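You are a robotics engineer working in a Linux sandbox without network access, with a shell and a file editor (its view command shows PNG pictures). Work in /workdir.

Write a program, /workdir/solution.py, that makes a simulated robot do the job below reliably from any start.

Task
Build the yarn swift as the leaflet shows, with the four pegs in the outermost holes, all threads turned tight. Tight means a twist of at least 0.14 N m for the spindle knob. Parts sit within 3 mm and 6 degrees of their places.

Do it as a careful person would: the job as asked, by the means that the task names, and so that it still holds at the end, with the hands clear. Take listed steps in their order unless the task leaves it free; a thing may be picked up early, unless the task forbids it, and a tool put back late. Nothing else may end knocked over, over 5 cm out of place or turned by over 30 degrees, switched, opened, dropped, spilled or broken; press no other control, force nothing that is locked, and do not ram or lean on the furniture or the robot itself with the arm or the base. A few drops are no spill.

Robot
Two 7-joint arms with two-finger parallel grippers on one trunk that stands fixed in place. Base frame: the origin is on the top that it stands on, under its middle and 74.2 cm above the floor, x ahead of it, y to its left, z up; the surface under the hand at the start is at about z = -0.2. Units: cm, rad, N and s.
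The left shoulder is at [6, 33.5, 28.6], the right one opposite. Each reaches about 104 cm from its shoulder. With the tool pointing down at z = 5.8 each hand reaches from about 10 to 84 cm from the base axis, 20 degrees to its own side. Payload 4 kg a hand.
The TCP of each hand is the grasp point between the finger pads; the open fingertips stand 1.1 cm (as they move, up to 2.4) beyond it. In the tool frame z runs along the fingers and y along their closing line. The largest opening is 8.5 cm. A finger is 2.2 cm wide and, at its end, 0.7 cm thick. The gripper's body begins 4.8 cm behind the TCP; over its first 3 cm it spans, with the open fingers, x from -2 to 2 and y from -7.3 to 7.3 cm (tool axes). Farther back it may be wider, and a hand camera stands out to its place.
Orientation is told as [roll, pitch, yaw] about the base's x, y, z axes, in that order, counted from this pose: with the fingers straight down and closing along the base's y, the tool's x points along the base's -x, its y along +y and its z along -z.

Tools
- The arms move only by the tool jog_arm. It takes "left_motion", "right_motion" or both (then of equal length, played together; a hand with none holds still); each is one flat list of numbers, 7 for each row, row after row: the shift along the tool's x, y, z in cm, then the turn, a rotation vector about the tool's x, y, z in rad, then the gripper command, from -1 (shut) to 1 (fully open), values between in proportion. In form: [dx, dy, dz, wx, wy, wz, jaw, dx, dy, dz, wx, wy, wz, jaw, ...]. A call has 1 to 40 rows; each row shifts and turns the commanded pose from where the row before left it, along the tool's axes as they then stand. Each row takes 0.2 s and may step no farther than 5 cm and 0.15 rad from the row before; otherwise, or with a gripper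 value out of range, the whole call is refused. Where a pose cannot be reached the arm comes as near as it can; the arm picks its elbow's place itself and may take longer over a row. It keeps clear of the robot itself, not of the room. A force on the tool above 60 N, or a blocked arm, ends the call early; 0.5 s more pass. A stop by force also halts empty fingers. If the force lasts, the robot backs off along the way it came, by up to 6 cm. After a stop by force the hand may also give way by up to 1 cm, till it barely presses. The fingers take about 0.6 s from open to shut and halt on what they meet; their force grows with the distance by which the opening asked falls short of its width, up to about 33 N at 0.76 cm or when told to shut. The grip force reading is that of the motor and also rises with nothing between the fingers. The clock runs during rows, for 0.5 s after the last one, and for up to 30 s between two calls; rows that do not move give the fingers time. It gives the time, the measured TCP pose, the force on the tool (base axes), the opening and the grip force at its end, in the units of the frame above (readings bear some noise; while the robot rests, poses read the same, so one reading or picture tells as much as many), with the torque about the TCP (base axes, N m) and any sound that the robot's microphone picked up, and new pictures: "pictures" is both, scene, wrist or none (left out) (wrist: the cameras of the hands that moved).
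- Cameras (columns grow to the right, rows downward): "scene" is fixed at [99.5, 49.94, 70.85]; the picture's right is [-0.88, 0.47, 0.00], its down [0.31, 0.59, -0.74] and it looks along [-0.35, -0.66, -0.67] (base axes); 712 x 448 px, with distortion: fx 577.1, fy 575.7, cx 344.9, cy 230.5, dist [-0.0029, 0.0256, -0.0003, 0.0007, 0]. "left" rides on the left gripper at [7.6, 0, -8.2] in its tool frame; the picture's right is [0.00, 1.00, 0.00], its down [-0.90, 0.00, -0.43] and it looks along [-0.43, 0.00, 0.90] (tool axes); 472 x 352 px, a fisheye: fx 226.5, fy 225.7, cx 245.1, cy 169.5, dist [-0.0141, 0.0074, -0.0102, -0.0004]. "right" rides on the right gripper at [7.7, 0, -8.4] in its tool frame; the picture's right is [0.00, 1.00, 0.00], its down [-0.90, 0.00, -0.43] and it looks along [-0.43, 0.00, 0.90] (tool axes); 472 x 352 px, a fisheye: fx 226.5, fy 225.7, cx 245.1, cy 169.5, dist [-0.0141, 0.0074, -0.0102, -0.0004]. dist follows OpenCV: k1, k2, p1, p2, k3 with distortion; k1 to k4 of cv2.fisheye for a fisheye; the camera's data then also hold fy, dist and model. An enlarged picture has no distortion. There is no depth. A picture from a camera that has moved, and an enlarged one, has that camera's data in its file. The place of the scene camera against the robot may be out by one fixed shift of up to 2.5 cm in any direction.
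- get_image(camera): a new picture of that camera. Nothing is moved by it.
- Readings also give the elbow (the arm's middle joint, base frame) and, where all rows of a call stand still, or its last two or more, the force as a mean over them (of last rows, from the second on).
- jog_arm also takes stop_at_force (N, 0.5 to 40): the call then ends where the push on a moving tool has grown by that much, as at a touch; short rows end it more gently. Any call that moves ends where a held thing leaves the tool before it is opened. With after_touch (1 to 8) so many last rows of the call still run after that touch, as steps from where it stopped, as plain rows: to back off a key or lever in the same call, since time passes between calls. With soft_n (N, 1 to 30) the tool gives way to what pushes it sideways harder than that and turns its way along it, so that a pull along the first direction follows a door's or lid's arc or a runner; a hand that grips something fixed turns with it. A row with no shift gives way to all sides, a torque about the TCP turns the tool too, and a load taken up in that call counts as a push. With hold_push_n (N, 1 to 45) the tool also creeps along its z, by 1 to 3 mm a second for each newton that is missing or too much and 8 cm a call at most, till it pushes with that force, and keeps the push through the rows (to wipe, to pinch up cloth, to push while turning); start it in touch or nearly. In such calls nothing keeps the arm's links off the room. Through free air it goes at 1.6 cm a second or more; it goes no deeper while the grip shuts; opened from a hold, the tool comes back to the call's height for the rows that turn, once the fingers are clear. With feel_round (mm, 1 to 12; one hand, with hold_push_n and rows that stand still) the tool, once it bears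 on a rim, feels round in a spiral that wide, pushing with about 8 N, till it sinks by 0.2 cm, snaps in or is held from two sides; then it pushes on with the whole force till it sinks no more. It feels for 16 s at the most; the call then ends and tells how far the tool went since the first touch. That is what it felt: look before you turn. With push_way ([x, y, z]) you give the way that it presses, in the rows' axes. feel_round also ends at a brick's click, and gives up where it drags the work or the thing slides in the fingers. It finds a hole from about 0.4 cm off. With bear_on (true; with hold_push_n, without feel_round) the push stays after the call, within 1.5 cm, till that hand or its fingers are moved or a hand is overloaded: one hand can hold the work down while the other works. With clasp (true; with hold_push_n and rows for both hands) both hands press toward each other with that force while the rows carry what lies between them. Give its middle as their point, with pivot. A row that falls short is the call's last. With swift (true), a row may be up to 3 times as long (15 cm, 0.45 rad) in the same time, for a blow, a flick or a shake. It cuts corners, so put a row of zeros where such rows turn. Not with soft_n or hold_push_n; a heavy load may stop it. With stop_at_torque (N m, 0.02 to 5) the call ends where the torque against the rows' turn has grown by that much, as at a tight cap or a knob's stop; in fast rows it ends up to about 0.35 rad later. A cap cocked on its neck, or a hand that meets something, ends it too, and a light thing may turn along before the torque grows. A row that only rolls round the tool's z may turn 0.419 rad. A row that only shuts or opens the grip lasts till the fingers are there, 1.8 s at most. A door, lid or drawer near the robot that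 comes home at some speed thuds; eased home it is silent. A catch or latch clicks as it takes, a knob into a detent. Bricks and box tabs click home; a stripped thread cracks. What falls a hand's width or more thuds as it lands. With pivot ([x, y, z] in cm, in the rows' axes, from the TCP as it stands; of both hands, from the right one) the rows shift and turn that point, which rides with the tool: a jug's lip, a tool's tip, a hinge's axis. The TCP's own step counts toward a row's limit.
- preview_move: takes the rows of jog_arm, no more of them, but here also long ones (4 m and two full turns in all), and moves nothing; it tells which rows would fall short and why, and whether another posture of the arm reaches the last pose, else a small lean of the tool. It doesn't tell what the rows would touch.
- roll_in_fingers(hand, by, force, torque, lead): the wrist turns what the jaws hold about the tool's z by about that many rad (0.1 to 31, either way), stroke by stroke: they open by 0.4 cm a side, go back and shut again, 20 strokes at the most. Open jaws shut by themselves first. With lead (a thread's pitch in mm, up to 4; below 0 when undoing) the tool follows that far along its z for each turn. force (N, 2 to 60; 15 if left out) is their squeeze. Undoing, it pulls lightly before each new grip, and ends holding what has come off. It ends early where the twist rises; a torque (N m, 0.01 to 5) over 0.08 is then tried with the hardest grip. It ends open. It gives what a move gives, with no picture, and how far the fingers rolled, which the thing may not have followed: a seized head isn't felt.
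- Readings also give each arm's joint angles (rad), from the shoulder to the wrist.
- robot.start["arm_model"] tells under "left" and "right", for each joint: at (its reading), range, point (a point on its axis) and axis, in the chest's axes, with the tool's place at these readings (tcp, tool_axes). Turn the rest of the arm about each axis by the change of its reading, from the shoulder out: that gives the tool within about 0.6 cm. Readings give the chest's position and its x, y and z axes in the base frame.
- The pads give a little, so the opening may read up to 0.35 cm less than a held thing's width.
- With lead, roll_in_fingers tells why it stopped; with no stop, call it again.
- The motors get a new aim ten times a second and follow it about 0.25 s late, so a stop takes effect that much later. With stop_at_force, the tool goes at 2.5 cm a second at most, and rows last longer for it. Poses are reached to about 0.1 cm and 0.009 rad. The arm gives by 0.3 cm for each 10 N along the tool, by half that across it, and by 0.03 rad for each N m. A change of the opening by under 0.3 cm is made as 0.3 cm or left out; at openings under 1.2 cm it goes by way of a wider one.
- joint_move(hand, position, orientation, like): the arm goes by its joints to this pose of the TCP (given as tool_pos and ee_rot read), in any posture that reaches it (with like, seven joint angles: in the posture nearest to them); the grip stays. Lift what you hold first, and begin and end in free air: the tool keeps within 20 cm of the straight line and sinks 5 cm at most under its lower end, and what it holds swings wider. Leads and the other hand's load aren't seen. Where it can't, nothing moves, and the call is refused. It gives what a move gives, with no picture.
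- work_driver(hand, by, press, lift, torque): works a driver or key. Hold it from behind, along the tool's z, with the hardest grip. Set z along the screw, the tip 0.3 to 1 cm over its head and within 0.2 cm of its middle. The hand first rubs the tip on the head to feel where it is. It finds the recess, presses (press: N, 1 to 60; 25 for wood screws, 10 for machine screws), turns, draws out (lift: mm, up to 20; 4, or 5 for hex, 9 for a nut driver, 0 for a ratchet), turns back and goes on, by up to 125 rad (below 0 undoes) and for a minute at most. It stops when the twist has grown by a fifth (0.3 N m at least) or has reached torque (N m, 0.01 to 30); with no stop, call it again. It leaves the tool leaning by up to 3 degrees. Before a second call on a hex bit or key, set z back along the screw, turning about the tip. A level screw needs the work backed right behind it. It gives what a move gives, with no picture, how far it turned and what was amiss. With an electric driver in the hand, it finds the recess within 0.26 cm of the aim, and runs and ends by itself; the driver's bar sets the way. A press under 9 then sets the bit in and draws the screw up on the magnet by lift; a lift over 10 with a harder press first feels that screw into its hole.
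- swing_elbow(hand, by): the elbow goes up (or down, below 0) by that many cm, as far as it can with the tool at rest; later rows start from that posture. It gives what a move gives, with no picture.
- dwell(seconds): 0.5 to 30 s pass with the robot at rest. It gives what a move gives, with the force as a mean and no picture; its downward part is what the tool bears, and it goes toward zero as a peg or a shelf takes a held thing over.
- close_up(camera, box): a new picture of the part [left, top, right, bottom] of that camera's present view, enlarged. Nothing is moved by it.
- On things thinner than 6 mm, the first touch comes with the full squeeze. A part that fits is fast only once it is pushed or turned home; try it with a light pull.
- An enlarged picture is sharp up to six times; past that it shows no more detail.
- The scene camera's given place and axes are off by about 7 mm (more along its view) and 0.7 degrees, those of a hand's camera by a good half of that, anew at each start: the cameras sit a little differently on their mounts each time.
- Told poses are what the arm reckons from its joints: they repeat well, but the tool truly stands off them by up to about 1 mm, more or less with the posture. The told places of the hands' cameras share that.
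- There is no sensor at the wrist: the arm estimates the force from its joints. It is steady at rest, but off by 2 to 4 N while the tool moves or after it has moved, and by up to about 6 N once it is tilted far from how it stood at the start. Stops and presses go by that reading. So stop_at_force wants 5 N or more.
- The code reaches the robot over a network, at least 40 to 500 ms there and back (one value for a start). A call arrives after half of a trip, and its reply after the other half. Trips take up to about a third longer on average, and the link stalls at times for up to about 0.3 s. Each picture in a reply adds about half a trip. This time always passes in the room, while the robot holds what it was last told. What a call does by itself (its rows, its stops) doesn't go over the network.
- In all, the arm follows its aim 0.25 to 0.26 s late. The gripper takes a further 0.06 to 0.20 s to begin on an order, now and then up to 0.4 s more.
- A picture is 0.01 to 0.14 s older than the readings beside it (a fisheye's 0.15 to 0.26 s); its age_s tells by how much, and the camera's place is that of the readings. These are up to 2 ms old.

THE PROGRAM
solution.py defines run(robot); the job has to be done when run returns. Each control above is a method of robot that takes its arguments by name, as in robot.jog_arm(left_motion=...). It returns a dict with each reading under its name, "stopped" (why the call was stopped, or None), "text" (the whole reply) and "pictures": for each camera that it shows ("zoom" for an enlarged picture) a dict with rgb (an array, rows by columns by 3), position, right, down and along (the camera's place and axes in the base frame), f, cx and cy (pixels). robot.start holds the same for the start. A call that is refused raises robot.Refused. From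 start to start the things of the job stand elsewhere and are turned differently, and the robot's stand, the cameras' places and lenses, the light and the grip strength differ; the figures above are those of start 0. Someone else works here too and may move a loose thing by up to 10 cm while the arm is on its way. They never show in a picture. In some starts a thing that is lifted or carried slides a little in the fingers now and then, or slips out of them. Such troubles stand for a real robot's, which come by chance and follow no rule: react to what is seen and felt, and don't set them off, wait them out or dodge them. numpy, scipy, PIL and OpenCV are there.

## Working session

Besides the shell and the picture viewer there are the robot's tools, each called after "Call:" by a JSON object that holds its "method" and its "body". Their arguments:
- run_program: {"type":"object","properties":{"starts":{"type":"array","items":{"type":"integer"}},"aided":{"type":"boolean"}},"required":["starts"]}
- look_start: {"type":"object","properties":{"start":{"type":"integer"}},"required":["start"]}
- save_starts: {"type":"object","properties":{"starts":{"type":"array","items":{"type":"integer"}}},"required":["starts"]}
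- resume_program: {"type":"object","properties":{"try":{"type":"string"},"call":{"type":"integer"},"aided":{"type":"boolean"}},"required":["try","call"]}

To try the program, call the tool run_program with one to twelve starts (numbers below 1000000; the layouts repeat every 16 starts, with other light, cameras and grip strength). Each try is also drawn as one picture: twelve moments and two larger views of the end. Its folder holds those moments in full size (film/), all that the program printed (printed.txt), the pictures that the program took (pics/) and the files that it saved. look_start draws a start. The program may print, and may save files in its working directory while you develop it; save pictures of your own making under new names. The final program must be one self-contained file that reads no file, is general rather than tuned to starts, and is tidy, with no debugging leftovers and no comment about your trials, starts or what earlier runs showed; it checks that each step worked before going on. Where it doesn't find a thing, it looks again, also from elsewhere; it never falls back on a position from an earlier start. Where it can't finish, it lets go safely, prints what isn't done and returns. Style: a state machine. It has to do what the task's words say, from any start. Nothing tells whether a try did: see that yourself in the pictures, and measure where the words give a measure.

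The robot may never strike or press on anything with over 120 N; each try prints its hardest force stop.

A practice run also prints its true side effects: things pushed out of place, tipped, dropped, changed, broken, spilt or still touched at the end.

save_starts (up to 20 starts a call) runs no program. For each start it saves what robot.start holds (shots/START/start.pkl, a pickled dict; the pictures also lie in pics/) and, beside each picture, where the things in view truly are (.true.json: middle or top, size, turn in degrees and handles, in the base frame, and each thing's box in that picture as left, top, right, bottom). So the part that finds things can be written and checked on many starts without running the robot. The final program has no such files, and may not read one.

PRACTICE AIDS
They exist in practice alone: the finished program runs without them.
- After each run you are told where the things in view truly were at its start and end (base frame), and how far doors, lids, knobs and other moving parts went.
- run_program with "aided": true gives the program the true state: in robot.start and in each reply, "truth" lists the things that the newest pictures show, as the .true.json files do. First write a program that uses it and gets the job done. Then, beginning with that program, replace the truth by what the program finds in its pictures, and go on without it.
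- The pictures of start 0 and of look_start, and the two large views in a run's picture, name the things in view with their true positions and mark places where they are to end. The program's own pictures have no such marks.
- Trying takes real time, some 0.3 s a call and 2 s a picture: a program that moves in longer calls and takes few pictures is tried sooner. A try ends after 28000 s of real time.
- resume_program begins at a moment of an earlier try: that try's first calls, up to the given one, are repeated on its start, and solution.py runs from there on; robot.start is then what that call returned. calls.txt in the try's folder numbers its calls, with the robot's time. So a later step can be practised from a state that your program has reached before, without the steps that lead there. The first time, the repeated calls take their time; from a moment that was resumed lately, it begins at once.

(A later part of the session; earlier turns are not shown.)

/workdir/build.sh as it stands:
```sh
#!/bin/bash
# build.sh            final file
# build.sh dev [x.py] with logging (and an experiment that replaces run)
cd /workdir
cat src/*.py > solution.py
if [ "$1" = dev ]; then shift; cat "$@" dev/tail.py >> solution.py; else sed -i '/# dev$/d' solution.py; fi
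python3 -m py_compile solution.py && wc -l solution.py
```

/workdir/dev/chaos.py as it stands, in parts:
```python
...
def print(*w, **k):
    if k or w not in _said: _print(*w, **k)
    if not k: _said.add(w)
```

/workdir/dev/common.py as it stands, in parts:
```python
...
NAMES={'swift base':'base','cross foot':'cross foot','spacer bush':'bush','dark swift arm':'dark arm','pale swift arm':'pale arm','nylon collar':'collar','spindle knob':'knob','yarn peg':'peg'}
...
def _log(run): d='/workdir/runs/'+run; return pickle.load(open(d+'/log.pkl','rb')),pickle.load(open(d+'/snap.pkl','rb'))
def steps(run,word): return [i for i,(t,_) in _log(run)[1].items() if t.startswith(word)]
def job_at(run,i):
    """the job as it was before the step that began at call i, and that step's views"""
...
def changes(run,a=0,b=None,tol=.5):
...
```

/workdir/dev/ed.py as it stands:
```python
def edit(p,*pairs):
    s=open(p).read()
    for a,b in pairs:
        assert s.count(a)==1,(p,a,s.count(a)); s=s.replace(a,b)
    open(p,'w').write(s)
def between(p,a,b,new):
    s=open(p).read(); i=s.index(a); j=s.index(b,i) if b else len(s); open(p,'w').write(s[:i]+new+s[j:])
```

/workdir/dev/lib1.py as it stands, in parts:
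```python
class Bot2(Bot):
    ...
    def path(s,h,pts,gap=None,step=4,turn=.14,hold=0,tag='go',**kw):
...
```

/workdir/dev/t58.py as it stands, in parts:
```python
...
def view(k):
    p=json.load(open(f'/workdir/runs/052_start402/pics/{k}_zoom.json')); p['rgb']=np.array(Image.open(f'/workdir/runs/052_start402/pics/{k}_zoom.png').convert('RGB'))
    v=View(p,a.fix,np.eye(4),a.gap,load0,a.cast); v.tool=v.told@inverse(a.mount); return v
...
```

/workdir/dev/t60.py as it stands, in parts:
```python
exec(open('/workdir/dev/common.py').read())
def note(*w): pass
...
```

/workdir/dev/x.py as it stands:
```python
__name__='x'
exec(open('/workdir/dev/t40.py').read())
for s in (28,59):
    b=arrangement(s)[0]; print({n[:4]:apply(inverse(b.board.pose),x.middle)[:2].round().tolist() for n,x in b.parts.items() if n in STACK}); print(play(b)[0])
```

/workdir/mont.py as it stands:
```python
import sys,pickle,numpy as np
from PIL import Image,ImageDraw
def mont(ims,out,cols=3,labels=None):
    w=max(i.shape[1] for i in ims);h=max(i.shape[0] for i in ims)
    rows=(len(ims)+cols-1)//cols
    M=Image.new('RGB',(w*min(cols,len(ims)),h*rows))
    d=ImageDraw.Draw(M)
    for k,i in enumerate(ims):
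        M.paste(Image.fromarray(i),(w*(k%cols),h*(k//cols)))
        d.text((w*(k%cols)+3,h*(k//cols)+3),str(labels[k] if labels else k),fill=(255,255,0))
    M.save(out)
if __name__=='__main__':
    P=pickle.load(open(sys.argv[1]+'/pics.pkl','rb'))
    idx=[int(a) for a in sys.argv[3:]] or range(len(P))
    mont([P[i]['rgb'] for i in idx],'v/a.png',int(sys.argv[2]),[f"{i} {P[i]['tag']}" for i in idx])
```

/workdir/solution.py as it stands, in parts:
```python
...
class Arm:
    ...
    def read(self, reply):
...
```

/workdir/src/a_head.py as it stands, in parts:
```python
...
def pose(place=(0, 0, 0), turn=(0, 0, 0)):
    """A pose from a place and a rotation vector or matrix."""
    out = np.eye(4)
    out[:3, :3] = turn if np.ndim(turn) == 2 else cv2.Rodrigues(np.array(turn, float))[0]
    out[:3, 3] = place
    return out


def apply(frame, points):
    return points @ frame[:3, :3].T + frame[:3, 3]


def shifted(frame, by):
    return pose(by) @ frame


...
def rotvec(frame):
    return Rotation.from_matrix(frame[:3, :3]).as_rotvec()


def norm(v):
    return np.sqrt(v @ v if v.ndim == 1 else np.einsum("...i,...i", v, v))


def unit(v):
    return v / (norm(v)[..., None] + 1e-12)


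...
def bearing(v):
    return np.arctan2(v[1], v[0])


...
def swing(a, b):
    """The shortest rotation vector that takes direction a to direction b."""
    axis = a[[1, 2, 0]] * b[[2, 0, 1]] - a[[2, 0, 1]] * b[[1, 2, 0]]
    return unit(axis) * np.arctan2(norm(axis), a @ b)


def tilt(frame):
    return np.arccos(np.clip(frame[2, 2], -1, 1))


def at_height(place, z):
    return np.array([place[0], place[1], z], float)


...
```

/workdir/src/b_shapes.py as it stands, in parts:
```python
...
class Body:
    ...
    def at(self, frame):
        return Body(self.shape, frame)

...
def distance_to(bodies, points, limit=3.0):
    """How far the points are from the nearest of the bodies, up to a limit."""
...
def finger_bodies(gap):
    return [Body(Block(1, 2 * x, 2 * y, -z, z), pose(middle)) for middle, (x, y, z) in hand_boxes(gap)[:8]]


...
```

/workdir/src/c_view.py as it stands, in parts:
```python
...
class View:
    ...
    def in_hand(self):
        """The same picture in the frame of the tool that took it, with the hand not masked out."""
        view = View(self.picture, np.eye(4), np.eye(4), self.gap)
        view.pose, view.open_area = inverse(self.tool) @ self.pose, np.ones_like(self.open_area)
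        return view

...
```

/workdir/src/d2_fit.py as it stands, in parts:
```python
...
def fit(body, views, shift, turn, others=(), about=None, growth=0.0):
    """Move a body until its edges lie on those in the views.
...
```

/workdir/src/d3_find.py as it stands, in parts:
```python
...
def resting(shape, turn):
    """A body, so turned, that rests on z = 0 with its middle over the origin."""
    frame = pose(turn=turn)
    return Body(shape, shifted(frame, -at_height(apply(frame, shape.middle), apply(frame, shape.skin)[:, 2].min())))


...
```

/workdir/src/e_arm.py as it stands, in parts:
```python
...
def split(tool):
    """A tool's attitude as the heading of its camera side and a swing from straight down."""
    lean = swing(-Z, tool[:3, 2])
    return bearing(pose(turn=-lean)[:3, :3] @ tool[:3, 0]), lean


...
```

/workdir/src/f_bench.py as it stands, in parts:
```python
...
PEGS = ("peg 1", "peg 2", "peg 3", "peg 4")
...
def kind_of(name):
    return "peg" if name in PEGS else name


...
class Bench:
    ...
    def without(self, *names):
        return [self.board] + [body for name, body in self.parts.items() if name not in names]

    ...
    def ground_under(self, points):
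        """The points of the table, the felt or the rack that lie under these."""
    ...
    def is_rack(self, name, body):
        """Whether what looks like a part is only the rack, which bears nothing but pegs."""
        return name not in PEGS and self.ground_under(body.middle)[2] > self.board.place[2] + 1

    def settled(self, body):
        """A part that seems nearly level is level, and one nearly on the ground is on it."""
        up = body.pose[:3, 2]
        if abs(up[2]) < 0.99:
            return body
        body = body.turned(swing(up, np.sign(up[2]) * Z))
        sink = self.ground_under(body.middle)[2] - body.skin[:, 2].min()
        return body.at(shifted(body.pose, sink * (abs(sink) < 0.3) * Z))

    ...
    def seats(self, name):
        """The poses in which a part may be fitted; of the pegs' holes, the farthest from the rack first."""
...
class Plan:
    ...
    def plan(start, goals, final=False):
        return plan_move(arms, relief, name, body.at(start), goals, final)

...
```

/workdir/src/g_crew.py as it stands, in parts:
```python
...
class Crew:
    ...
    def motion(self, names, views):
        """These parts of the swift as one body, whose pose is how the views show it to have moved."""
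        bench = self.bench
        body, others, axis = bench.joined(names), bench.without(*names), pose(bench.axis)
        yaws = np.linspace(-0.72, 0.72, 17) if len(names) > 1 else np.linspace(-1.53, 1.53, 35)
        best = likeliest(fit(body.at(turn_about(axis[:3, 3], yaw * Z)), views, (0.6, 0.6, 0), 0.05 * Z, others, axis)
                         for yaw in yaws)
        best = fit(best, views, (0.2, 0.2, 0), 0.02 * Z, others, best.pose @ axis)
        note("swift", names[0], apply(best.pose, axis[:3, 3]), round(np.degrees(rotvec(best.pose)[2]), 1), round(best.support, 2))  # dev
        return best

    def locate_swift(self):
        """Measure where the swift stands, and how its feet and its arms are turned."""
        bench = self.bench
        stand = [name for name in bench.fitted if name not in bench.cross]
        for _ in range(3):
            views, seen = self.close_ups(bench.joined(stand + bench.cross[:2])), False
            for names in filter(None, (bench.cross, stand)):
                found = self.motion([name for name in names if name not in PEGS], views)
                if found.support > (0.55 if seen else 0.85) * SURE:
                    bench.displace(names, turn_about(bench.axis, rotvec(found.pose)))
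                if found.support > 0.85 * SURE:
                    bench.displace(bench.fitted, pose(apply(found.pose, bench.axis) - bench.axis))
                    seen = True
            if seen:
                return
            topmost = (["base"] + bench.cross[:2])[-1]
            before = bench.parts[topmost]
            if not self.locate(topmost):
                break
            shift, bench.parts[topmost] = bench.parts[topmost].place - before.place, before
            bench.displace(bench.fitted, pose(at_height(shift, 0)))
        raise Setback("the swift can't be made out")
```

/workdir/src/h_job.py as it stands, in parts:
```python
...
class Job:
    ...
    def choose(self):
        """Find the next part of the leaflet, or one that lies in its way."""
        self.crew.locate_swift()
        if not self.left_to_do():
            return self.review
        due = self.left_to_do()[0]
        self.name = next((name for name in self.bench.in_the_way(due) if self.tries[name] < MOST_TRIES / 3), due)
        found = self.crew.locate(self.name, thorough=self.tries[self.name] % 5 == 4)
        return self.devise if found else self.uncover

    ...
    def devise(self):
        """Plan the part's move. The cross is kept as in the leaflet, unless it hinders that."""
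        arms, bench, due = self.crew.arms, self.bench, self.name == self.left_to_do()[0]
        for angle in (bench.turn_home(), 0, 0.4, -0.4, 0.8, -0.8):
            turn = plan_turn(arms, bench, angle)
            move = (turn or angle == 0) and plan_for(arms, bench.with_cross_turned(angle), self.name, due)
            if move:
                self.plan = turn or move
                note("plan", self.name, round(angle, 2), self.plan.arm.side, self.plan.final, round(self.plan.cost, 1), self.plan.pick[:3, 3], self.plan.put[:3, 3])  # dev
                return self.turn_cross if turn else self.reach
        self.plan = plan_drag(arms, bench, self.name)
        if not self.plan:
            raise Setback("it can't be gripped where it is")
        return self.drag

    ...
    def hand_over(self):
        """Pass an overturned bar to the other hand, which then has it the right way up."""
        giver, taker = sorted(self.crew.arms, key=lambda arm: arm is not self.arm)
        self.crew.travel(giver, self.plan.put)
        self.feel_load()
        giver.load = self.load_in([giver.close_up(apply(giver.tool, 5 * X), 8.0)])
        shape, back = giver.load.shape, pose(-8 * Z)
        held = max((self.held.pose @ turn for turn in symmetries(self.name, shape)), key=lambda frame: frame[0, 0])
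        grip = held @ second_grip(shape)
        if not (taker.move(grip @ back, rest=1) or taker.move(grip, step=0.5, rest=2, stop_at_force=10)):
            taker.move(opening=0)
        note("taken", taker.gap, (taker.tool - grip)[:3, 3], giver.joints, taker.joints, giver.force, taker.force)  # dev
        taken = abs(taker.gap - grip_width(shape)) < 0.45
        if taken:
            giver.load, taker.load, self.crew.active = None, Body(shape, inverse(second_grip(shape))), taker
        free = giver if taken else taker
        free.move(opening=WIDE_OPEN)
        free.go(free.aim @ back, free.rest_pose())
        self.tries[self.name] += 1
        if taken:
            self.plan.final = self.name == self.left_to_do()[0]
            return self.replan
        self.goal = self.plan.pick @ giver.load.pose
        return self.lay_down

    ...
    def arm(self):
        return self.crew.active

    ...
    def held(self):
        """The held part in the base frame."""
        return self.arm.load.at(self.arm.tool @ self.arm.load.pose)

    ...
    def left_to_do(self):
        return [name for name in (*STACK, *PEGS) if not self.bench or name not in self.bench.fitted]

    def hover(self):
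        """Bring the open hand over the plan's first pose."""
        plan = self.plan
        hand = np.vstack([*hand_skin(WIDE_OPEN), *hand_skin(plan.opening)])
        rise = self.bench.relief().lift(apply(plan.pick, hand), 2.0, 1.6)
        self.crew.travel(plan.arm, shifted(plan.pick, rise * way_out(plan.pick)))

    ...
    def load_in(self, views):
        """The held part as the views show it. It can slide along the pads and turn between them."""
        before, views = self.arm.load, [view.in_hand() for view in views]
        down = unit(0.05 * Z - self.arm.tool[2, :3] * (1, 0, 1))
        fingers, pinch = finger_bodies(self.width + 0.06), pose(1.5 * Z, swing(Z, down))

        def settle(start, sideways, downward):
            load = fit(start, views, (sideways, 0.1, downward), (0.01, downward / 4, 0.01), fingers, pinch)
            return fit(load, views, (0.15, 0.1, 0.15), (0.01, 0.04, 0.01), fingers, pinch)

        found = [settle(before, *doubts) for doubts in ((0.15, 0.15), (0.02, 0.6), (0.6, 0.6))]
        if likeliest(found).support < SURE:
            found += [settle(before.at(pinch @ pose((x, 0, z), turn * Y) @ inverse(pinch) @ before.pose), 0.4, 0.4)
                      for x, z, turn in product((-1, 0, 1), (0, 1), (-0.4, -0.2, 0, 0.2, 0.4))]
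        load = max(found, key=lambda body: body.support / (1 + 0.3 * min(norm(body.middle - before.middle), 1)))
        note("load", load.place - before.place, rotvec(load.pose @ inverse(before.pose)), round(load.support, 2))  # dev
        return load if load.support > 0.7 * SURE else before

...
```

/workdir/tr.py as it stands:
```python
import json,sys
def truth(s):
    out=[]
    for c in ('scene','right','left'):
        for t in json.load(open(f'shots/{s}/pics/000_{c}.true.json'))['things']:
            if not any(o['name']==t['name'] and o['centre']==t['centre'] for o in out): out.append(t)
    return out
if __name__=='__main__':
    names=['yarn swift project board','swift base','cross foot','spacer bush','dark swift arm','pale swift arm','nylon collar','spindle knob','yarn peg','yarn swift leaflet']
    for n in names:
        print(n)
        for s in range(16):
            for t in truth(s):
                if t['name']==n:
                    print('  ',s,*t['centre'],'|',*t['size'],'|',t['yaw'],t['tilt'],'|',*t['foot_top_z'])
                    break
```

```bash
cd /workdir && sed -n '191,$p' src/f_bench.py
```

```text
LEANS = (0.0, 0.15, 0.35, 0.55, 0.8, -0.3, -0.55, -0.8, 1.0, -1.0, 1.3, -1.3, 1.57, -1.57, 2.35, -2.35)
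SIDESTEP = 4.0
BEST_LEAN = {"collar": 0.15, "knob": 0.0}


@dataclass
class Plan:
    """The tool poses at which to pick a part and to put it, in its final place or aside."""
    cost: float
    arm: Arm
    pick: np.ndarray
    put: np.ndarray
    opening: float
    final: bool = False


def grip_width(shape, across=Y):
    if isinstance(shape, Bar):
        return 2 * shape.half[np.argmax(np.abs(across))]
    return 2 * (shape.radius - shape.distance(np.array([shape.radius * X + shape.top / 2 * Z]))[0])


def pinches(name, shape, final):
    """Where a part may be taken, the best place first."""
    if isinstance(shape, Bar):
        return [shape.middle - offset * X for offset in (0.0, 3.9, 6.0, 9.0)[final:]]
    return [share * shape.top * Z for share in ((0.38, 0.5, 0.65) if name in PEGS else (0.5,))]


@lru_cache(maxsize=None)
def grips(name, shape, final):
    """Tool poses in a part's frame, with their costs, in series from deep to shallow."""
    leans, shifts = ((0.0,), (0.0,)) if final and name == "knob" else (LEANS, (0.0, 0.5, -0.5))
    places, width, found = pinches(name, shape, final), grip_width(shape), []

    def spares_head(grip):
        """Pads or knuckles that pinch a peg's head can't hold its neck."""
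        head = apply(inverse(grip), 0.885 * shape.top * Z)
        return abs(head[0]) > 1.75 and apply(grip, hand_skin(width)[0])[:, 2].max() < 0.8 * shape.top

    for lean, place, shift in product(leans, places, shifts):
        cost = 2 * abs(lean - BEST_LEAN.get(kind_of(name), 0.35)) + 0.4 * (norm(place - places[0]) + abs(shift))
        series = [(cost + 3 * (0.8 - depth) ** 2, tool_pose(place, 0, lean) @ pose((shift, 0, depth - fingertip(width))))
                  for depth in np.arange(0.8, -0.35, -0.1)]
        found.append([(cost, grip) for cost, grip in series if name not in PEGS or spares_head(grip)])
    return sorted(filter(None, found), key=lambda series: series[0][0])


def symmetries(name, shape):
    """The turns that leave a part as it was."""
    spins = [pose(turn=2 * np.pi * k * Z) for k in np.linspace(0, 1, 2 if isinstance(shape, Bar) else 24, False)]
    if name in ("bush", "collar"):
        spins += [pose(shape.top * Z, np.pi * X) @ spin for spin in spins]
    return spins


def leeway(final):
    """The room to move that the arm needs round a pose: it looks at a final place from either side."""
    return SIDESTEP if final else 1.0


def crowding(relief, tool, width):
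    """The cost of having the hand at a pose, and the opening that there is room for."""
    fingers, _ = hand_skin(width)
    if relief.lift(apply(tool, fingers), 0.2, 0.24) < 0:
        for cost, play, beside in ((0.0, 1.6, 1.0), (0.4, 1.6, 0.4), (1.5, 0.7, 0.2)):
            fingers, rest = (apply(tool, points) for points in hand_skin(width + play))
            if relief.lift(fingers, beside, 0.24) < 0 and relief.lift(rest, 1.2, 0.9) < 0:
                return cost, width + play
    return np.inf, None


def best_stance(arm, frames, grip, relief, width, leeway=0.0):
    """Of a part's like poses, the one that suits a grip best: cost, that pose's number, opening."""
    best = np.inf, None, None
    for number, frame in enumerate(frames):
        tool = frame @ grip
        if tool[2, 2] < -0.5:
            cost = arm.strain(tool, leeway) + 2 * abs(tool[2, 1]) + 0.5 * (1 + tool[2, 2])
            if cost < best[0]:
                extra, opening = crowding(relief, tool, width)
                if cost + extra < best[0]:
                    best = cost + extra, number, opening
    return best


def cheapest(plans):
    return min((plan for plan in plans if plan and plan.cost < np.inf), key=lambda plan: plan.cost, default=None)


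def plan_move(arms, relief, name, body, goals, final):
    """The best way to bring a part to one of the goals in one grip, or None."""
    turns, width, plans = symmetries(name, body.shape), grip_width(body.shape), []
    starts, ends = [body.pose @ turn for turn in turns], [goal @ turn for goal in goals for turn in turns]

    def attempt(arm, cost, grip):
        pick_cost, pick, opening = best_stance(arm, starts, grip, relief, width)
        put_cost, put, room = best_stance(arm, ends * (pick is not None), grip, relief, width, leeway(final))
        if put is None:
            return None
        return Plan(cost + pick_cost + put_cost, arm, starts[pick] @ grip, ends[put] @ grip, min(opening, room), final)

    for series, arm in product(grips(name, body.shape, final), arms):
        if any(plan.cost < series[0][0] for plan in plans):
            break
        if attempt(arm, *series[-1]):
            plans.append(next(filter(None, (attempt(arm, *grip) for grip in series))))
    return cheapest(plans)


def overturned(body):
    """Whether it is a bar on its side or back."""
    return isinstance(body.shape, Bar) and tilt(body.pose) > 0.9


def second_grip(shape):
    """The tool pose, in a bar's frame, at which one hand takes it from the other."""
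    return tool_pose(shape.middle - 5 * X + (fingertip(grip_width(shape)) - 0.6) * Z, 0)


def plan_hand_over(arms, relief, name, body, goals):
    """A plan to hold an overturned bar out, with its top towards a hand that can take it to one of the goals."""
    shape, hand, plans = body.shape, np.vstack(hand_skin(WIDE_OPEN)), []
    starts, second = [body.pose @ turn for turn in symmetries(name, shape)], second_grip(shape)
    ends = [goal @ turn for goal in goals for turn in symmetries(name, shape)]
    onward = {arm: min(9, best_stance(arm, ends, second, relief, grip_width(shape), SIDESTEP)[0]) for arm in arms}
    for (giver, taker), angle, lean, depth in product((arms, arms[::-1]), (np.pi / 2, np.pi), LEANS[:6], (0.6, 0.2, -0.2)):
        roll = -giver.sign * angle * X
        grip = turn_about(shape.middle, roll) @ tool_pose(shape.middle + 5 * X, 0, lean)
        width = grip_width(shape, grip[:3, 1])
        grip = grip @ pose((depth - fingertip(width)) * Z)
        cost, pick, opening = best_stance(giver, starts, grip, relief, width)
        other_hand = apply(inverse(grip) @ second, hand)
        if pick is None or any(box_distance(other_hand, *box).min() < 2 for box in hand_boxes(WIDE_OPEN)):
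            continue
        hull = np.vstack([shape.skin, apply(grip, hand), apply(second, hand)])
        for ahead in (45, 50, 55, 60):
            held = pose(ahead * X, -roll / 2)
            held = shifted(held, max(22, relief.lift(apply(held, hull), 4.0, 4.0)) * Z)
            effort = giver.strain(held @ grip, 4.0) + taker.strain(held @ second, 4.0) + onward[taker] + held[2, 3] / 5
            plans.append(Plan(cost + abs(lean) - depth + effort, giver, starts[pick] @ grip, held @ grip, opening))
    return cheapest(plans)


def plan_for(arms, bench, name, due):
    """A plan to fit a part or, where it isn't due or one grip won't do, to lay it down better. Else None."""
    if bench.under_cross(name):
        return None
    body, relief = bench.parts[name], bench.relief(name)
    seats = bench.seats(name)[:1] if due else [bench.as_in_leaflet(name).pose]
    if overturned(body):
        return plan_hand_over(arms, relief, name, body, seats * due + bench.lay_bys(name))

    def plan(start, goals, final=False):
        return plan_move(arms, relief, name, body.at(start), goals, final)

    def by_lay_by(turns):
        lay_bys, options = bench.lay_bys(name), []
        upright = [lay_by for lay_by in lay_bys if tilt(lay_by) < 0.1]
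        for lay_by in lay_bys:
            if options and tilt(lay_by) > 0.1 and upright:
                break
            onward = plan(lay_by, seats, True) or tilt(lay_by) > 0.1 and plan(lay_by, upright)
            for turn in turns if onward else ():
                found = plan(body.turned(turn).pose, [shifted(lay_by, norm(turn) * body.shape.half[1] * Z)])
                if found:
                    found.cost += onward.cost + 3 * norm(turn) ** 0.3
                    options.append(found)
        return cheapest(options)

    # A part at the end of the arms' reach is gripped as if it leaned less away from them, or even
    # towards them; it settles when let go.
    up, slanting = body.pose[:3, 2], 0.1 < tilt(body.pose) < 0.7
    straighter = [share * swing(up, Z) for share in ((0, 0.5, 0.75, 1.0) if slanting else (0,))]
    nearer = [swing(up, unit(Z - lean * X)) for lean in (0.06, 0.12, 0.2, 0.3) if tilt(body.pose) + lean < 0.48]
    return due and plan(body.pose, seats, True) or by_lay_by(straighter) or nearer and by_lay_by(nearer) or None


def plan_turn(arms, bench, angle):
    """A plan to turn the cross by one of its arms, if that is worth it and nothing is in its way."""
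    if not bench.cross or abs(angle) < 0.06:
        return None
    turns = [turn_about(bench.axis, share * angle * Z) for share in np.linspace(0, 1, 31)]
    skin, loose, plans = bench.joined(bench.cross).skin, bench.without(*bench.fitted), []
    room = [distance_to(loose, apply(turn, skin)).min() for turn in turns]
    if min(room) < min(room[0], 0.4):
        return None
    for name in bench.cross[:2]:
        bar, width = bench.parts[name], grip_width(bench.kit[name])
        before, after = bench.relief(name), bench.with_cross_turned(angle).relief(name)
        for arm, offset, heading in product(arms, (9, -9), (0, np.pi)):
            pick = bar.pose @ tool_pose(bar.shape.middle + offset * X + (fingertip(width) - 0.5) * Z, heading)
            (pick_cost, opening), (put_cost, _) = crowding(before, pick, width), crowding(after, turns[-1] @ pick, width)
            strain = sum(arm.strain(turn @ pick, leeway(False)) for turn in turns[::15])
            plans.append(Plan(pick_cost + put_cost + strain, arm, pick, turns[-1] @ pick, opening))
    return cheapest(plans)


def plan_drag(arms, bench, name):
    """A plan to roll or draw a part a little into the open, with the shut fingers on top of it."""
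    body, relief, plans = bench.parts[name], bench.relief(name), []
    ways, edges = compass(np.arange(16) * np.pi / 8), body.edges(body.middle + 30 * Z)[:, :3]
    blocked = [sum(relief.lift(body.skin + far * way, 0, 0) > 0.5 for far in (0.5, 1, 1.5, 2, 3)) for way in ways]
    way = unit(unit(at_height(bench.board.place - body.middle, 0)) - blocked @ ways)
    top = edges[np.argmax(edges[:, 2] - 0.05 * norm(edges - body.middle))]
    place = top + 0.5 * unit(at_height(body.middle - top, 0)) + (fingertip(0) + 0.5) * Z
    for arm, heading in product(arms, (bearing(way), bearing(-way))):
        pick = tool_pose(place, heading)
        put = shifted(pick, 2 * way)
        plans.append(Plan(sum(arm.strain(tool) + crowding(relief, tool, 0)[0] for tool in (pick, put)), arm, pick, put, 0))
    return cheapest(plans)
```

```bash
cd /workdir && diff <(sed '/^# ---- dev only/,$d' runs/048_start69/solution.py) <(cat bak/src_049/*.py) | cut -c1-170 | head -40; cat runs/048_start69/printed.txt; python3 - <<'E'
exec(open('/workdir/dev/common.py').read())
changes('048_start69',150,420,1.5)
E
```

```text
211a212,214
>         for (x, z), sign, y in product(((end, whole_face), (self.lap, mid)), (-1, 1), (-side, side)):
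>             found.append(line((sign * x, y, z), (sign * x, y, cut_face), 0.1))
>         self.lines_from_side = np.vstack(found)
214c217
<         return self.lines
---
>         return self.lines_from_side if abs(eye[1]) > 1.5 * abs(eye[2]) else self.lines
885c888
<         if not 30 < stretch < REACH or twist > 2.4 or across > 32:
---
>         if norm(wrist) < 28 + leeway / 2 or stretch > REACH or twist > 2.4 or across > 32:
1870c1873
<         if seen.place[2] > max(seat.place[2], body.place[2]) + 0.3:
---
>         if not seat.place[2] - 0.5 < seen.place[2] < max(seat.place[2], body.place[2]) + 0.3:
2056,2085d2058
< 
< def tip(j, name, angle):
<     j.name = name; j.crew.locate(name); b = j.bench; body = b.parts[name]; shape = body.shape; relief = b.relief(name); opts = []
<     for giver, taker in (j.crew.arms, j.crew.arms[::-1]):
<         roll = -giver.sign * angle * X; w = grip_width(shape)
<         grip = tool_pose(shape.middle + 5 * X + (fingertip(w) - .5) * Z, 0)
<         second = turn_about(shape.middle, -roll) @ tool_pose(shape.middle - 5 * X, 0); w2 = grip_width(shape, second[:3, 1]); second = second @ pose((.5 - fingertip(w2)
<         starts = [body.pose @ t for t in symmetries(name, shape)]
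<         ends = [shifted(s @ turn_about(shape.middle, roll), (.75 * (angle < 3) + .05) * Z) for s in starts]
<         c1, k1, o1 = best_stance(giver, starts, grip, relief, w); c2, k2, o2 = best_stance(taker, ends, second, relief, w2)
<         if c1 + c2 < np.inf: opts.append((c1 + c2, giver, taker, starts[k1], ends[k2], grip, second, pose((58, 0, 24), roll / 2), o1, o2))
<     if not opts: print('cannot tip', name); return
<     _, giver, taker, s, e, grip, second, held, o1, o2 = min(opts, key=lambda o: o[0])
<     j.plan = Plan(0, giver, s @ grip, held @ grip, o1); j.reach(); j.grip(); j.crew.travel(giver, j.plan.put)
<     back = pose(-8 * Z); taker.go(held @ second @ back); taker.go(held @ second, step=.5); taker.move(opening=0)
<     giver.load, taker.load, j.crew.active = None, Body(shape, inverse(second)), taker
<     giver.move(opening=WIDE_OPEN); giver.go(giver.aim @ back, giver.rest_pose())
<     j.goal, j.plan.opening = e, o2; j.lay_down(); j.tries.clear()
<     j.bench.parts[name] = body
<     print('tipped', name, angle)
< def run(robot):
<     j = Job(robot); j.survey(); j.take_stock()
<     k = int(robot.start['left_tool_pos'][0] * 100) % 2
cannot tip cross foot
tipped dark arm 1.5707963267948966
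tipped pale arm 3.141592653589793
pale arm: stopped in row 4 (left hand): the held thing left the tool; the commanded pose is now the measured one
The swift is built.
real 2187 cpu 184 calls 688 from 2832
152 lower cross foot 355.1 cross foot [59.0, 24.0, 1.4] y0.0 t0
178 align bush 403.3 spacer bush [67.9, 12.7, 5.1] y-90.0 t24
180 align bush 407.9 spacer bush [65.1, 19.2, 5.9] y-28.0 t24
182 align bush 412.1 spacer bush [62.8, 24.8, 11.8] y24.0 t0
185 align bush 416.3 spacer bush [55.0, 22.8, 11.8] y24.0 t0
187 enter bush 418.7 spacer bush [59.0, 24.0, 11.7] y24.0 t0
189 enter bush 422.5 spacer bush [59.0, 24.0, 9.8] y24.0 t1
191 lower bush 428.8 spacer bush [59.0, 24.0, 3.7] y29.0 t1
213 lay_down collar 466.8 nylon collar [62.4, 0.3, 2.9] y-129.0 t0
216 lay_down collar 470.8 nylon collar [62.5, 0.3, 0.9] y-129.0 t1
240 hand_over dark arm 523.6 dark swift arm [59.9, 0.5, 22.9] y-1.0 t136
247 replan dark arm 542.5 dark swift arm [62.9, 28.3, 17.0] y-10.0 t160
249 replan dark arm 545.1 dark swift arm [61.2, 18.5, 17.0] y-10.0 t160
251 align dark arm 549.4 dark swift arm [56.1, 21.2, 11.5] y-45.0 t180
253 align dark arm 552.1 dark swift arm [61.8, 26.9, 10.6] y-45.0 t180
255 enter dark arm 554.2 dark swift arm [59.0, 24.1, 10.3] y-45.0 t179
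257 enter dark arm 558.2 dark swift arm [59.0, 24.0, 8.4] y-45.0 t179
259 lower dark arm 562.3 dark swift arm [59.1, 24.0, 5.1] y-45.0 t179
298 hand_over pale arm 636.2 pale swift arm [50.3, -7.3, 20.8] y-58.0 t152
299 hand_over pale arm 638.3 pale swift arm [54.8, -4.7, 22.7] y-14.0 t118
300 hand_over pale arm 640.4 pale swift arm [59.9, -1.0, 22.0] y0.0 t90
308 replan pale arm 662.5 pale swift arm [54.2, 24.9, 18.4] y76.0 t34
310 replan pale arm 665.3 pale swift arm [63.9, 22.5, 18.3] y76.0 t34
312 lay_down pale arm 674.6 pale swift arm [50.5, -1.9, 3.4] y90.0 t1
315 lay_down pale arm 678.6 pale swift arm [50.4, -1.7, 1.4] y90.0 t0
333 align pale arm 723.2 pale swift arm [61.7, 21.0, 11.4] y-135.0 t0
335 align pale arm 725.9 pale swift arm [56.0, 26.7, 11.4] y-135.0 t0
337 enter pale arm 728.1 pale swift arm [59.0, 24.0, 11.4] y-135.0 t0
339 enter pale arm 732.1 pale swift arm [59.0, 24.0, 8.5] y-135.0 t0
341 lower pale arm 735.4 pale swift arm [59.1, 24.1, 6.1] y-135.0 t0
362 align collar 770.6 nylon collar [57.9, 20.1, 10.9] y-114.0 t1
364 align collar 773.1 nylon collar [60.0, 27.8, 10.9] y-114.0 t0
366 enter collar 775.3 nylon collar [59.0, 24.0, 10.9] y-114.0 t0
368 enter collar 779.1 nylon collar [59.0, 24.0, 8.9] y-114.0 t0
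392 lay_down knob 818.3 spindle knob [56.3, -1.7, 3.5] y110.0 t0
395 lay_down knob 822.0 spindle knob [56.4, -1.7, 1.8] y109.0 t0
412 align knob 853.9 spindle knob [57.9, 20.2, 11.4] y128.0 t0
414 align knob 856.4 spindle knob [60.0, 27.9, 11.5] y128.0 t0
416 enter knob 858.5 spindle knob [59.0, 24.1, 11.4] y128.0 t2
419 screw_on knob 868.2 spindle knob [59.0, 24.0, 10.0] y4.0 t0
```

```bash
cd /workdir && cat > dev/t61.py <<'E'
exec(open('/workdir/dev/common.py').read())
import os
def note(*w): pass
runs=[os.path.basename(os.path.dirname(f)) for f in sorted(glob.glob('/workdir/runs/0[3-5]*/snap.pkl')) if f.split('/')[3][:3] in('035','036','043','048','053','054')][int(sys.argv[1])::2]
out=[]
for run in runs:
    for i in steps(run,'align'):
        try: j,V=job_at(run,i)
        except Exception as e: continue
        if len(V)<2: continue
        T=[t for t in V[1].truth if NAMES.get(t['name'])==kind_of(j.name)]
        if not T: continue
        j.arm.tool=V[1].tool; t=min(T,key=lambda t:norm(np.array(t['centre'])-j.held.middle))
        before, views = j.arm.load, [view.in_hand() for view in V]
        down = unit(0.05 * Z - j.arm.tool[2, :3] * (1, 0, 1)); fingers, pinch = finger_bodies(j.width + 0.06), pose(1.5 * Z, swing(Z, down))
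        def settle(start, sideways, downward):
            load = fit(start, views, (sideways, 0.1, downward), (0.01, downward / 4, 0.01), fingers, pinch)
            return fit(load, views, (0.15, 0.1, 0.15), (0.01, 0.04, 0.01), fingers, pinch)
        C=[]
        for d in ((0.15, 0.15), (0.02, 0.6), (0.6, 0.6)):
            b=settle(before,*d); w=b.at(V[1].tool@b.pose); f=lambda x:min(x,180-x)
            C.append((b.support,norm(b.middle-before.middle),norm(rotvec(b.pose@inverse(before.pose))),abs(f(np.degrees(tilt(w.pose)))-f(t['tilt'])),norm((w.middle-t['centre'])[:2])))
        out.append((run,i,j.name,t['tilt'],np.array(C)))
pickle.dump(out,open(f'/tmp/t61_{sys.argv[1]}.pkl','wb'))
E
export OMP_NUM_THREADS=1 OPENBLAS_NUM_THREADS=1; python3 dev/t61.py 0 & python3 dev/t61.py 1; wait; cat > dev/t62.py <<'E'
import pickle,numpy as np
np.set_printoptions(precision=2,suppress=True,linewidth=170)
D=sum((pickle.load(open(f'/tmp/t61_{k}.pkl','rb')) for k in(0,1)),[]); print(len(D))
for w in(0,1,2,4):
    E=np.array([C[np.argmax(C[:,0]/(1+.3*np.minimum(C[:,1]+w*C[:,2],1))),3:] for *_,C in D]); print(w,E.mean(0),(E[:,0]>3).sum(),(E[:,0]>6).sum(),(E[:,1]>.3).sum())
for r,i,n,t,C in D:
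    k=[np.argmax(C[:,0]/(1+.3*np.minimum(C[:,1]+w*C[:,2],1))) for w in(0,2)]
    if C[k,3].max()>4: print(r,i,n,t,[int(x) for x in k],*C)
E
python3 dev/t62.py | head -30
```

```text
394
0 [0.64 0.08] 6 3 0
1 [0.61 0.08] 5 2 0
2 [0.61 0.08] 5 2 0
4 [0.61 0.08] 5 2 0
036_start87 76 cross foot 11 [2, 2] [0.49 0.4  0.04 8.5  0.27] [0.49 0.4  0.04 8.5  0.27] [0.49 0.4  0.04 8.5  0.27]
054_start408 221 collar 0 [1, 0] [0.47 0.19 0.02 1.18 0.14] [ 0.48  0.15  0.19 11.13  0.19] [0.47 0.19 0.02 1.22 0.14]
054_start408 241 collar 16 [0, 0] [ 0.48  0.03  0.   15.8   0.24] [ 0.48  0.03  0.   15.79  0.24] [ 0.48  0.03  0.   15.79  0.24]
```

```bash
cd /workdir && python3 - <<'E'
import sys; sys.path.insert(0,'dev')
from ed import edit
edit('src/f_bench.py',("sink * (abs(sink) < 0.3) * Z","sink * (abs(sink) < 0.6) * Z"))
edit('src/g_crew.py',("views, (0.6, 0.6, 0), 0.05 * Z","views, (0.6, 0.6, 0.2), 0.05 * Z"),
 ("best = fit(best, views, (0.2, 0.2, 0), 0.02 * Z","best = fit(best, views, 0.2, 0.02 * Z"),
 ("pose(apply(found.pose, bench.axis) - bench.axis))","pose(at_height(apply(found.pose, bench.axis) - bench.axis, 0)))"))
edit('src/h_job.py',
 ("""        due = self.left_to_do()[0]
""","""        # A peg that is hard to get at waits until the others have cleared the rack.
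        due = min(self.due(), key=lambda name: self.tries[name] // 3)
"""),
 ("self.bench, self.name == self.left_to_do()[0]","self.bench, self.name in self.due()"),
 ("self.plan.final = self.name == self.left_to_do()[0]","self.plan.final = self.name in self.due()"),
 ("""    def hover(self):
""","""    def due(self):
        \"\"\"The parts that may be fitted next: the pegs go in any order.\"\"\"
        names = self.left_to_do()
        return names if names[0] in PEGS else names[:1]

    def hover(self):
"""),
 ("""        found = [settle(before, *doubts)""","""        def credit(load):
            change = norm(load.middle - before.middle) + 2 * norm(rotvec(load.pose @ inverse(before.pose)))
            return load.support / (1 + 0.3 * min(change, 1))

        found = [settle(before, *doubts)"""),
 ("max(found, key=lambda body: body.support / (1 + 0.3 * min(norm(body.middle - before.middle), 1)))","max(found, key=credit)"))
E
cat > dev/t63.py <<'E'
exec(open('/workdir/dev/common.py').read())
def note(*w): pass
def attempt(j):
    t=time.time()
    try: s=j.devise(); return f'{s.__name__}({int(j.plan.final)}) {time.time()-t:.0f}s'
    except Setback as e: return f'NONE {time.time()-t:.0f}s'
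def fit_rest(j):
    b=j.bench
    for p in PEGS:
        if p not in b.fitted and p!=j.name: b.parts[p]=b.parts[p].at(b.seats(p)[0]); b.fitted.append(p)
if __name__=='__main__':
  for i in sorted(i for i,(t,s) in _log('054_start410')[1].items() if t in('drag peg 2','choose peg 2'))[1:6:2]:
    j,_=job_at('054_start410',i); fit_rest(j); print(i,j.bench.parts[j.name].middle,attempt(j))
E
export OMP_NUM_THREADS=1 OPENBLAS_NUM_THREADS=1; python3 dev/t63.py
```

```text
458 [61.319 27.86   1.206] reach(0) 5s
483 [60.947 25.406  1.034] drag(0) 5s
504 [60.976 26.444  1.028] reach(0) 6s
```

```bash
cd /workdir && cat > dev/t64.py <<'E'
__name__='x'; exec(open('/workdir/dev/t63.py').read())
rng=np.random.default_rng(int(sys.argv[1])); t0=time.time()
for run in sys.argv[2:]:
  for n in range(8):
    k=1+n%3; i=steps(run,f'devise peg {k}')[0]; j,_=job_at(run,i); b=j.bench; body=b.parts[j.name]
    while True:
        p=body.place+(b.seats(j.name)[0][:3,3]-body.place)*rng.uniform(0,1)+rng.normal(size=3)*4
        r=resting(body.shape,(pose(turn=rng.uniform(0,7)*Z)@pose(turn=np.pi/2*X))[:3,:3]); r=r.at(shifted(r.pose,b.ground_under(p)))
        if distance_to(b.without(j.name),r.skin).min()>-.02 and not b.is_rack('x',r): break
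    b.parts[j.name]=r; now=attempt(j); fit_rest(j)
    print(run,k,np.round(apply(inverse(b.board.pose),r.middle)[:2],1),int(np.degrees(bearing((inverse(b.board.pose)@r.pose)[:3,2]))),now,'|',attempt(j),flush=True)
E
export OMP_NUM_THREADS=1 OPENBLAS_NUM_THREADS=1; timeout 560 python3 dev/t64.py 1 054_start408 054_start402 048_start75 > /tmp/a.txt 2>&1 & timeout 560 python3 dev/t64.py 2 054_start407 036_start105 054_start321 > /tmp/b.txt 2>&1; wait; cat /tmp/a.txt /tmp/b.txt | cut -c10-
```

```text
 (most recent call last):
workdir/dev/t64.py", line 5, in <module>
%3; i=steps(run,f'devise peg {k}')[0]; j,_=job_at(run,i); b=j.bench; body=b.parts[j.name]
      ~~~~~~~~~~~~~~~~~~~~~~~~~~~~^^^
r: list index out of range
 (most recent call last):
workdir/dev/t64.py", line 5, in <module>
%3; i=steps(run,f'devise peg {k}')[0]; j,_=job_at(run,i); b=j.bench; body=b.parts[j.name]
      ~~~~~~~~~~~~~~~~~~~~~~~~~~~~^^^
r: list index out of range
```

```bash
cd /workdir; ./build.sh; cp -r src bak/src_055; sed -i "s/devise peg/reach peg/" dev/t64.py; export OMP_NUM_THREADS=1 OPENBLAS_NUM_THREADS=1; timeout 560 python3 dev/t64.py 1 054_start408 054_start402 048_start75 > /tmp/a.txt 2>&1 & timeout 560 python3 dev/t64.py 2 054_start407 036_start105 054_start321 > /tmp/b.txt 2>&1; wait; cat /tmp/a.txt /tmp/b.txt | cut -c10-
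```

```text
2062 solution.py
408 1 [ 7.2 -9. ] -58 NONE 11s | NONE 12s
408 2 [18.7  6.8] -74 NONE 0s | NONE 0s
408 3 [26.6  8.2] -151 turn_cross(0) 6s | turn_cross(0) 5s
408 1 [  2.8 -13. ] -155 turn_cross(0) 5s | turn_cross(0) 6s
408 2 [9.2 7.6] -103 NONE 0s | NONE 0s
408 3 [29.6  3.5] -74 reach(0) 6s | reach(1) 0s
408 1 [20.4  9.4] 110 turn_cross(0) 7s | turn_cross(0) 8s
408 2 [26.9  8. ] 99 turn_cross(0) 6s | turn_cross(0) 5s
402 1 [27.9  9.8] 7 turn_cross(0) 0s | turn_cross(0) 0s
402 2 [ 8.2 -7.1] -115 NONE 0s | NONE 0s
402 3 [24.3  8.1] -125 turn_cross(0) 7s | turn_cross(0) 6s
402 1 [ 8.9 14.8] 162 turn_cross(0) 13s | turn_cross(0) 12s
402 2 [21.5  5.8] 33 NONE 0s | NONE 0s
402 3 [27.5 10.7] -22 turn_cross(0) 0s | turn_cross(0) 0s
402 1 [14.4 17.4] 3 drag(0) 6s | drag(0) 6s
402 2 [22.1  8.4] 50 turn_cross(0) 0s | turn_cross(0) 0s
75 1 [ 2.5 -7.6] 59 turn_cross(0) 9s | turn_cross(0) 7s
75 2 [ 4.4 12.9] 102 turn_cross(0) 6s | turn_cross(0) 6s
75 3 [30.9 -5.2] -108 reach(0) 6s | reach(0) 7s
75 1 [  4.9 -11.5] -160 turn_cross(0) 7s | turn_cross(0) 7s
75 2 [17.9 15.7] 130 reach(0) 8s | reach(0) 8s
75 3 [ 23.7 -13.3] -175 turn_cross(0) 0s | turn_cross(0) 0s
75 1 [ -4.  -11.3] 71 reach(0) 8s | reach(0) 7s
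75 2 [ 6.9 11.3] 113 turn_cross(0) 7s | turn_cross(0) 6s
407 1 [24.7  6.3] 55 NONE 6s | turn_cross(0) 0s
407 2 [24.8  5.3] -57 turn_cross(0) 6s | turn_cross(0) 6s
407 3 [ 18.9 -19.3] -142 reach(0) 6s | reach(0) 6s
407 1 [  3.  -20.8] -106 reach(0) 6s | reach(0) 6s
407 2 [22.4 10.9] 17 turn_cross(0) 8s | turn_cross(0) 7s
407 3 [ 23.1 -11.5] 18 turn_cross(0) 6s | turn_cross(0) 6s
407 1 [28.8  5.8] -65 turn_cross(0) 7s | turn_cross(0) 7s
407 2 [25.3  8.5] 25 turn_cross(0) 0s | turn_cross(0) 0s
105 1 [26.6  6.5] -151 turn_cross(0) 7s | turn_cross(0) 7s
105 2 [25.7 10.3] 93 turn_cross(0) 8s | turn_cross(0) 8s
105 3 [28.7 -9.6] 105 reach(1) 0s | reach(1) 0s
105 1 [ 2.8 -7. ] 61 turn_cross(0) 11s | turn_cross(0) 11s
105 2 [27.5  5.3] 136 turn_cross(0) 8s | turn_cross(0) 8s
105 3 [26.  -8.4] -38 turn_cross(0) 7s | turn_cross(0) 0s
105 1 [27.2 11.3] 59 turn_cross(0) 6s | turn_cross(0) 6s
105 2 [10.2 10.3] -55 NONE 7s | NONE 7s
321 1 [19.9 -7.2] -78 NONE 0s | NONE 0s
321 2 [21.2 15. ] -103 turn_cross(0) 7s | turn_cross(0) 7s
321 3 [ 29.8 -14.4] -178 turn_cross(0) 6s | turn_cross(0) 13s
321 1 [  4.7 -12.5] 63 turn_cross(0) 8s | turn_cross(0) 7s
321 2 [ 8.8 14.3] -103 turn_cross(0) 6s | turn_cross(0) 6s
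321 3 [ 25.5 -13.4] 127 turn_cross(0) 6s | turn_cross(0) 6s
321 1 [ 1.1 -9.7] -51 turn_cross(0) 5s | turn_cross(0) 6s
321 2 [ 7.2 13.6] -109 turn_cross(0) 0s | turn_cross(0) 5s
```

```bash
cd /workdir && echo "full runs: $(grep -l 'swift is built\|Not done' runs/*/printed.txt | wc -l)"; grep -h "held thing left\|isn't in the fingers" runs/*/printed.txt | cut -d: -f1 | sed 's/peg ./peg/' | sort | uniq -c; for f in $(grep -l "peg.*\(held thing left\|isn't in the fingers\)" runs/*/printed.txt); do d=$(dirname $f); echo "$d: $(grep -h 'swift is built\|Not done' $f) | $(grep -h '^swift base' $d/notes.txt 2>/dev/null | tail -1 | cut -c12-36) | $(sed -n '/SETBACK.*\(held thing\|in the fingers\)/,$p' $d/notes.txt 2>/dev/null | grep 'inspect peg' | awk '$(NF-1)>0.5' | head -1 | cut -d'>' -f2)"; done; grep -n "def hand_boxes" -A32 src/b_shapes.py
```

```text
full runs: 131
      2 collar
      6 cross foot
      4 dark arm
      1 go err [  8.31 -15.92   0.29] [-2. -2.  4.] t 155.4 [66.31, -14.22, 13.99] [0.002, -0.002, -1.567] F [0.3, 0.5, 0.6] M [-0.13, -0.07, 0.07] gap 0.0 26.9 ['stopped in row 9 (right hand)
      1 go err [-0.07  0.02 -0.02] [-1.  2.  4.] t 16.6 [67.93, -40.68, 15.28] [-0.002, 0.349, -1.567] F [-0.8, 0.9, 0.6] M [-0.34, -0.13, 0.27] gap 0.0 27.9 stopped in row 6 (right hand)
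      1 go err [-0.15 -0.08 -0.85] [-3.  0. -5.] t 120.4 [46.25, -35.48, 14.45] [0.0, 0.347, -1.576] F [-0.5, -0.5, -1.0] M [0.11, 0.05, -0.02] gap 0.0 24.9 stopped in row 6 (right hand)
      3 knob
      5 pale arm
      3 peg
runs/024_start47: Not done: peg 4 | [55.013 20.678  0.333] -0 |  [62.293 46.421  1.122] 1.55 0.1
runs/035_start69: The swift is built. | [59.201 23.888  0.438] 0. |  [60.991 44.006  3.701] 1.61 0.14
runs/054_start410: Not done: peg 2, peg 3, peg 4 | [59.545 11.709  0.242] -0 |  [61.238 28.033  0.748] 1.58 0.52
253:def hand_boxes(gap):
254-    """The hand as boxes (middle, half size) in the tool frame: fingers, palm, cameras, wrist."""
255-    tip, side = fingertip(gap), gap / 2
256-    spans = [((-1.1, 1.1), (side, side + 0.75), (tip - 0.7, tip)),
257-             ((-1.1, 1.1), (side, side + 1.4), (tip - 3.8, tip - 0.7)),
258-             ((-1.8, 1.8), (side, side + 3.3), (tip - 5.0, tip - 3.8)),
259-             ((-1.9, 1.9), (side * 0.6, side * 0.6 + 4.7), (-4.8, tip - 5.0))]
260-    spans = [(x, both, z) for x, y, z in spans for both in (y, (-y[1], -y[0]))]
261-    spans += [((-2.0, 2.0), (-7.0, 7.0), (-9.0, -4.8)),
262-              ((4.0, 9.9), (-1.4, 1.4), (-11.5, -8.2)),
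263-              ((-5.6, -3.0), (-1.9, 1.9), (-12.0, -8.1)),
264-              ((3.0, 8.1), (-4.8, 4.8), (-16.5, -14.1)),
265-              ((-3.8, 3.8), (-3.8, 3.8), (-34.0, -9.8))]
266-    return [(np.mean(s, 1), np.ptp(s, axis=1) / 2) for s in np.array(spans)]
267-
268-
269-def finger_bodies(gap):
270-    return [Body(Block(1, 2 * x, 2 * y, -z, z), pose(middle)) for middle, (x, y, z) in hand_boxes(gap)[:8]]
271-
272-
273-@lru_cache(maxsize=None)
274-def hand_skin(gap):
275-    """Points all over the fingers, and all over the rest of the hand."""
276-    boxes = hand_boxes(gap)
277-    return (np.vstack([box_skin(*box, 1.2) for box in boxes[:4]]),
278-            np.vstack([box_skin(*box, 2.0) for box in boxes[4:]]))
279-
280-
```

```bash
cd /workdir && python3 - <<'E'
s=open('dev/t64.py').read()
s=s.replace("p=body.place+(b.seats(j.name)[0][:3,3]-body.place)*rng.uniform(0,1)+rng.normal(size=3)*4","p=body.place+rng.normal(size=3)*5-2*b.board.pose[:3,0]").replace(" and not b.is_rack('x',r)","")
open('dev/t65.py','w').write(s)
E
export OMP_NUM_THREADS=1 OPENBLAS_NUM_THREADS=1; timeout 560 python3 dev/t65.py 1 054_start408 054_start402 048_start75 > /tmp/a.txt 2>&1 & timeout 560 python3 dev/t65.py 2 054_start407 036_start105 054_start321 > /tmp/b.txt 2>&1; wait; cat /tmp/a.txt /tmp/b.txt | wc -l; cat /tmp/a.txt /tmp/b.txt | grep "NONE\|drag\|rror" | cut -c10-
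```

```text
48
408 1 [34.9  5. ] -15 NONE 20s | reach(1) 0s
402 1 [37.1 13.4] 149 drag(0) 24s | drag(0) 24s
75 2 [28.   2.4] -67 NONE 5s | NONE 5s
75 3 [28.5 -0.1] -101 drag(0) 5s | drag(0) 5s
407 2 [29.5  0.7] -109 NONE 6s | reach(0) 6s
105 3 [27.6  0.9] 153 drag(0) 6s | drag(0) 6s
105 1 [27.2  5.2] 54 NONE 7s | turn_cross(0) 0s
321 1 [34.8  0.1] 11 NONE 16s | reach(1) 0s
```

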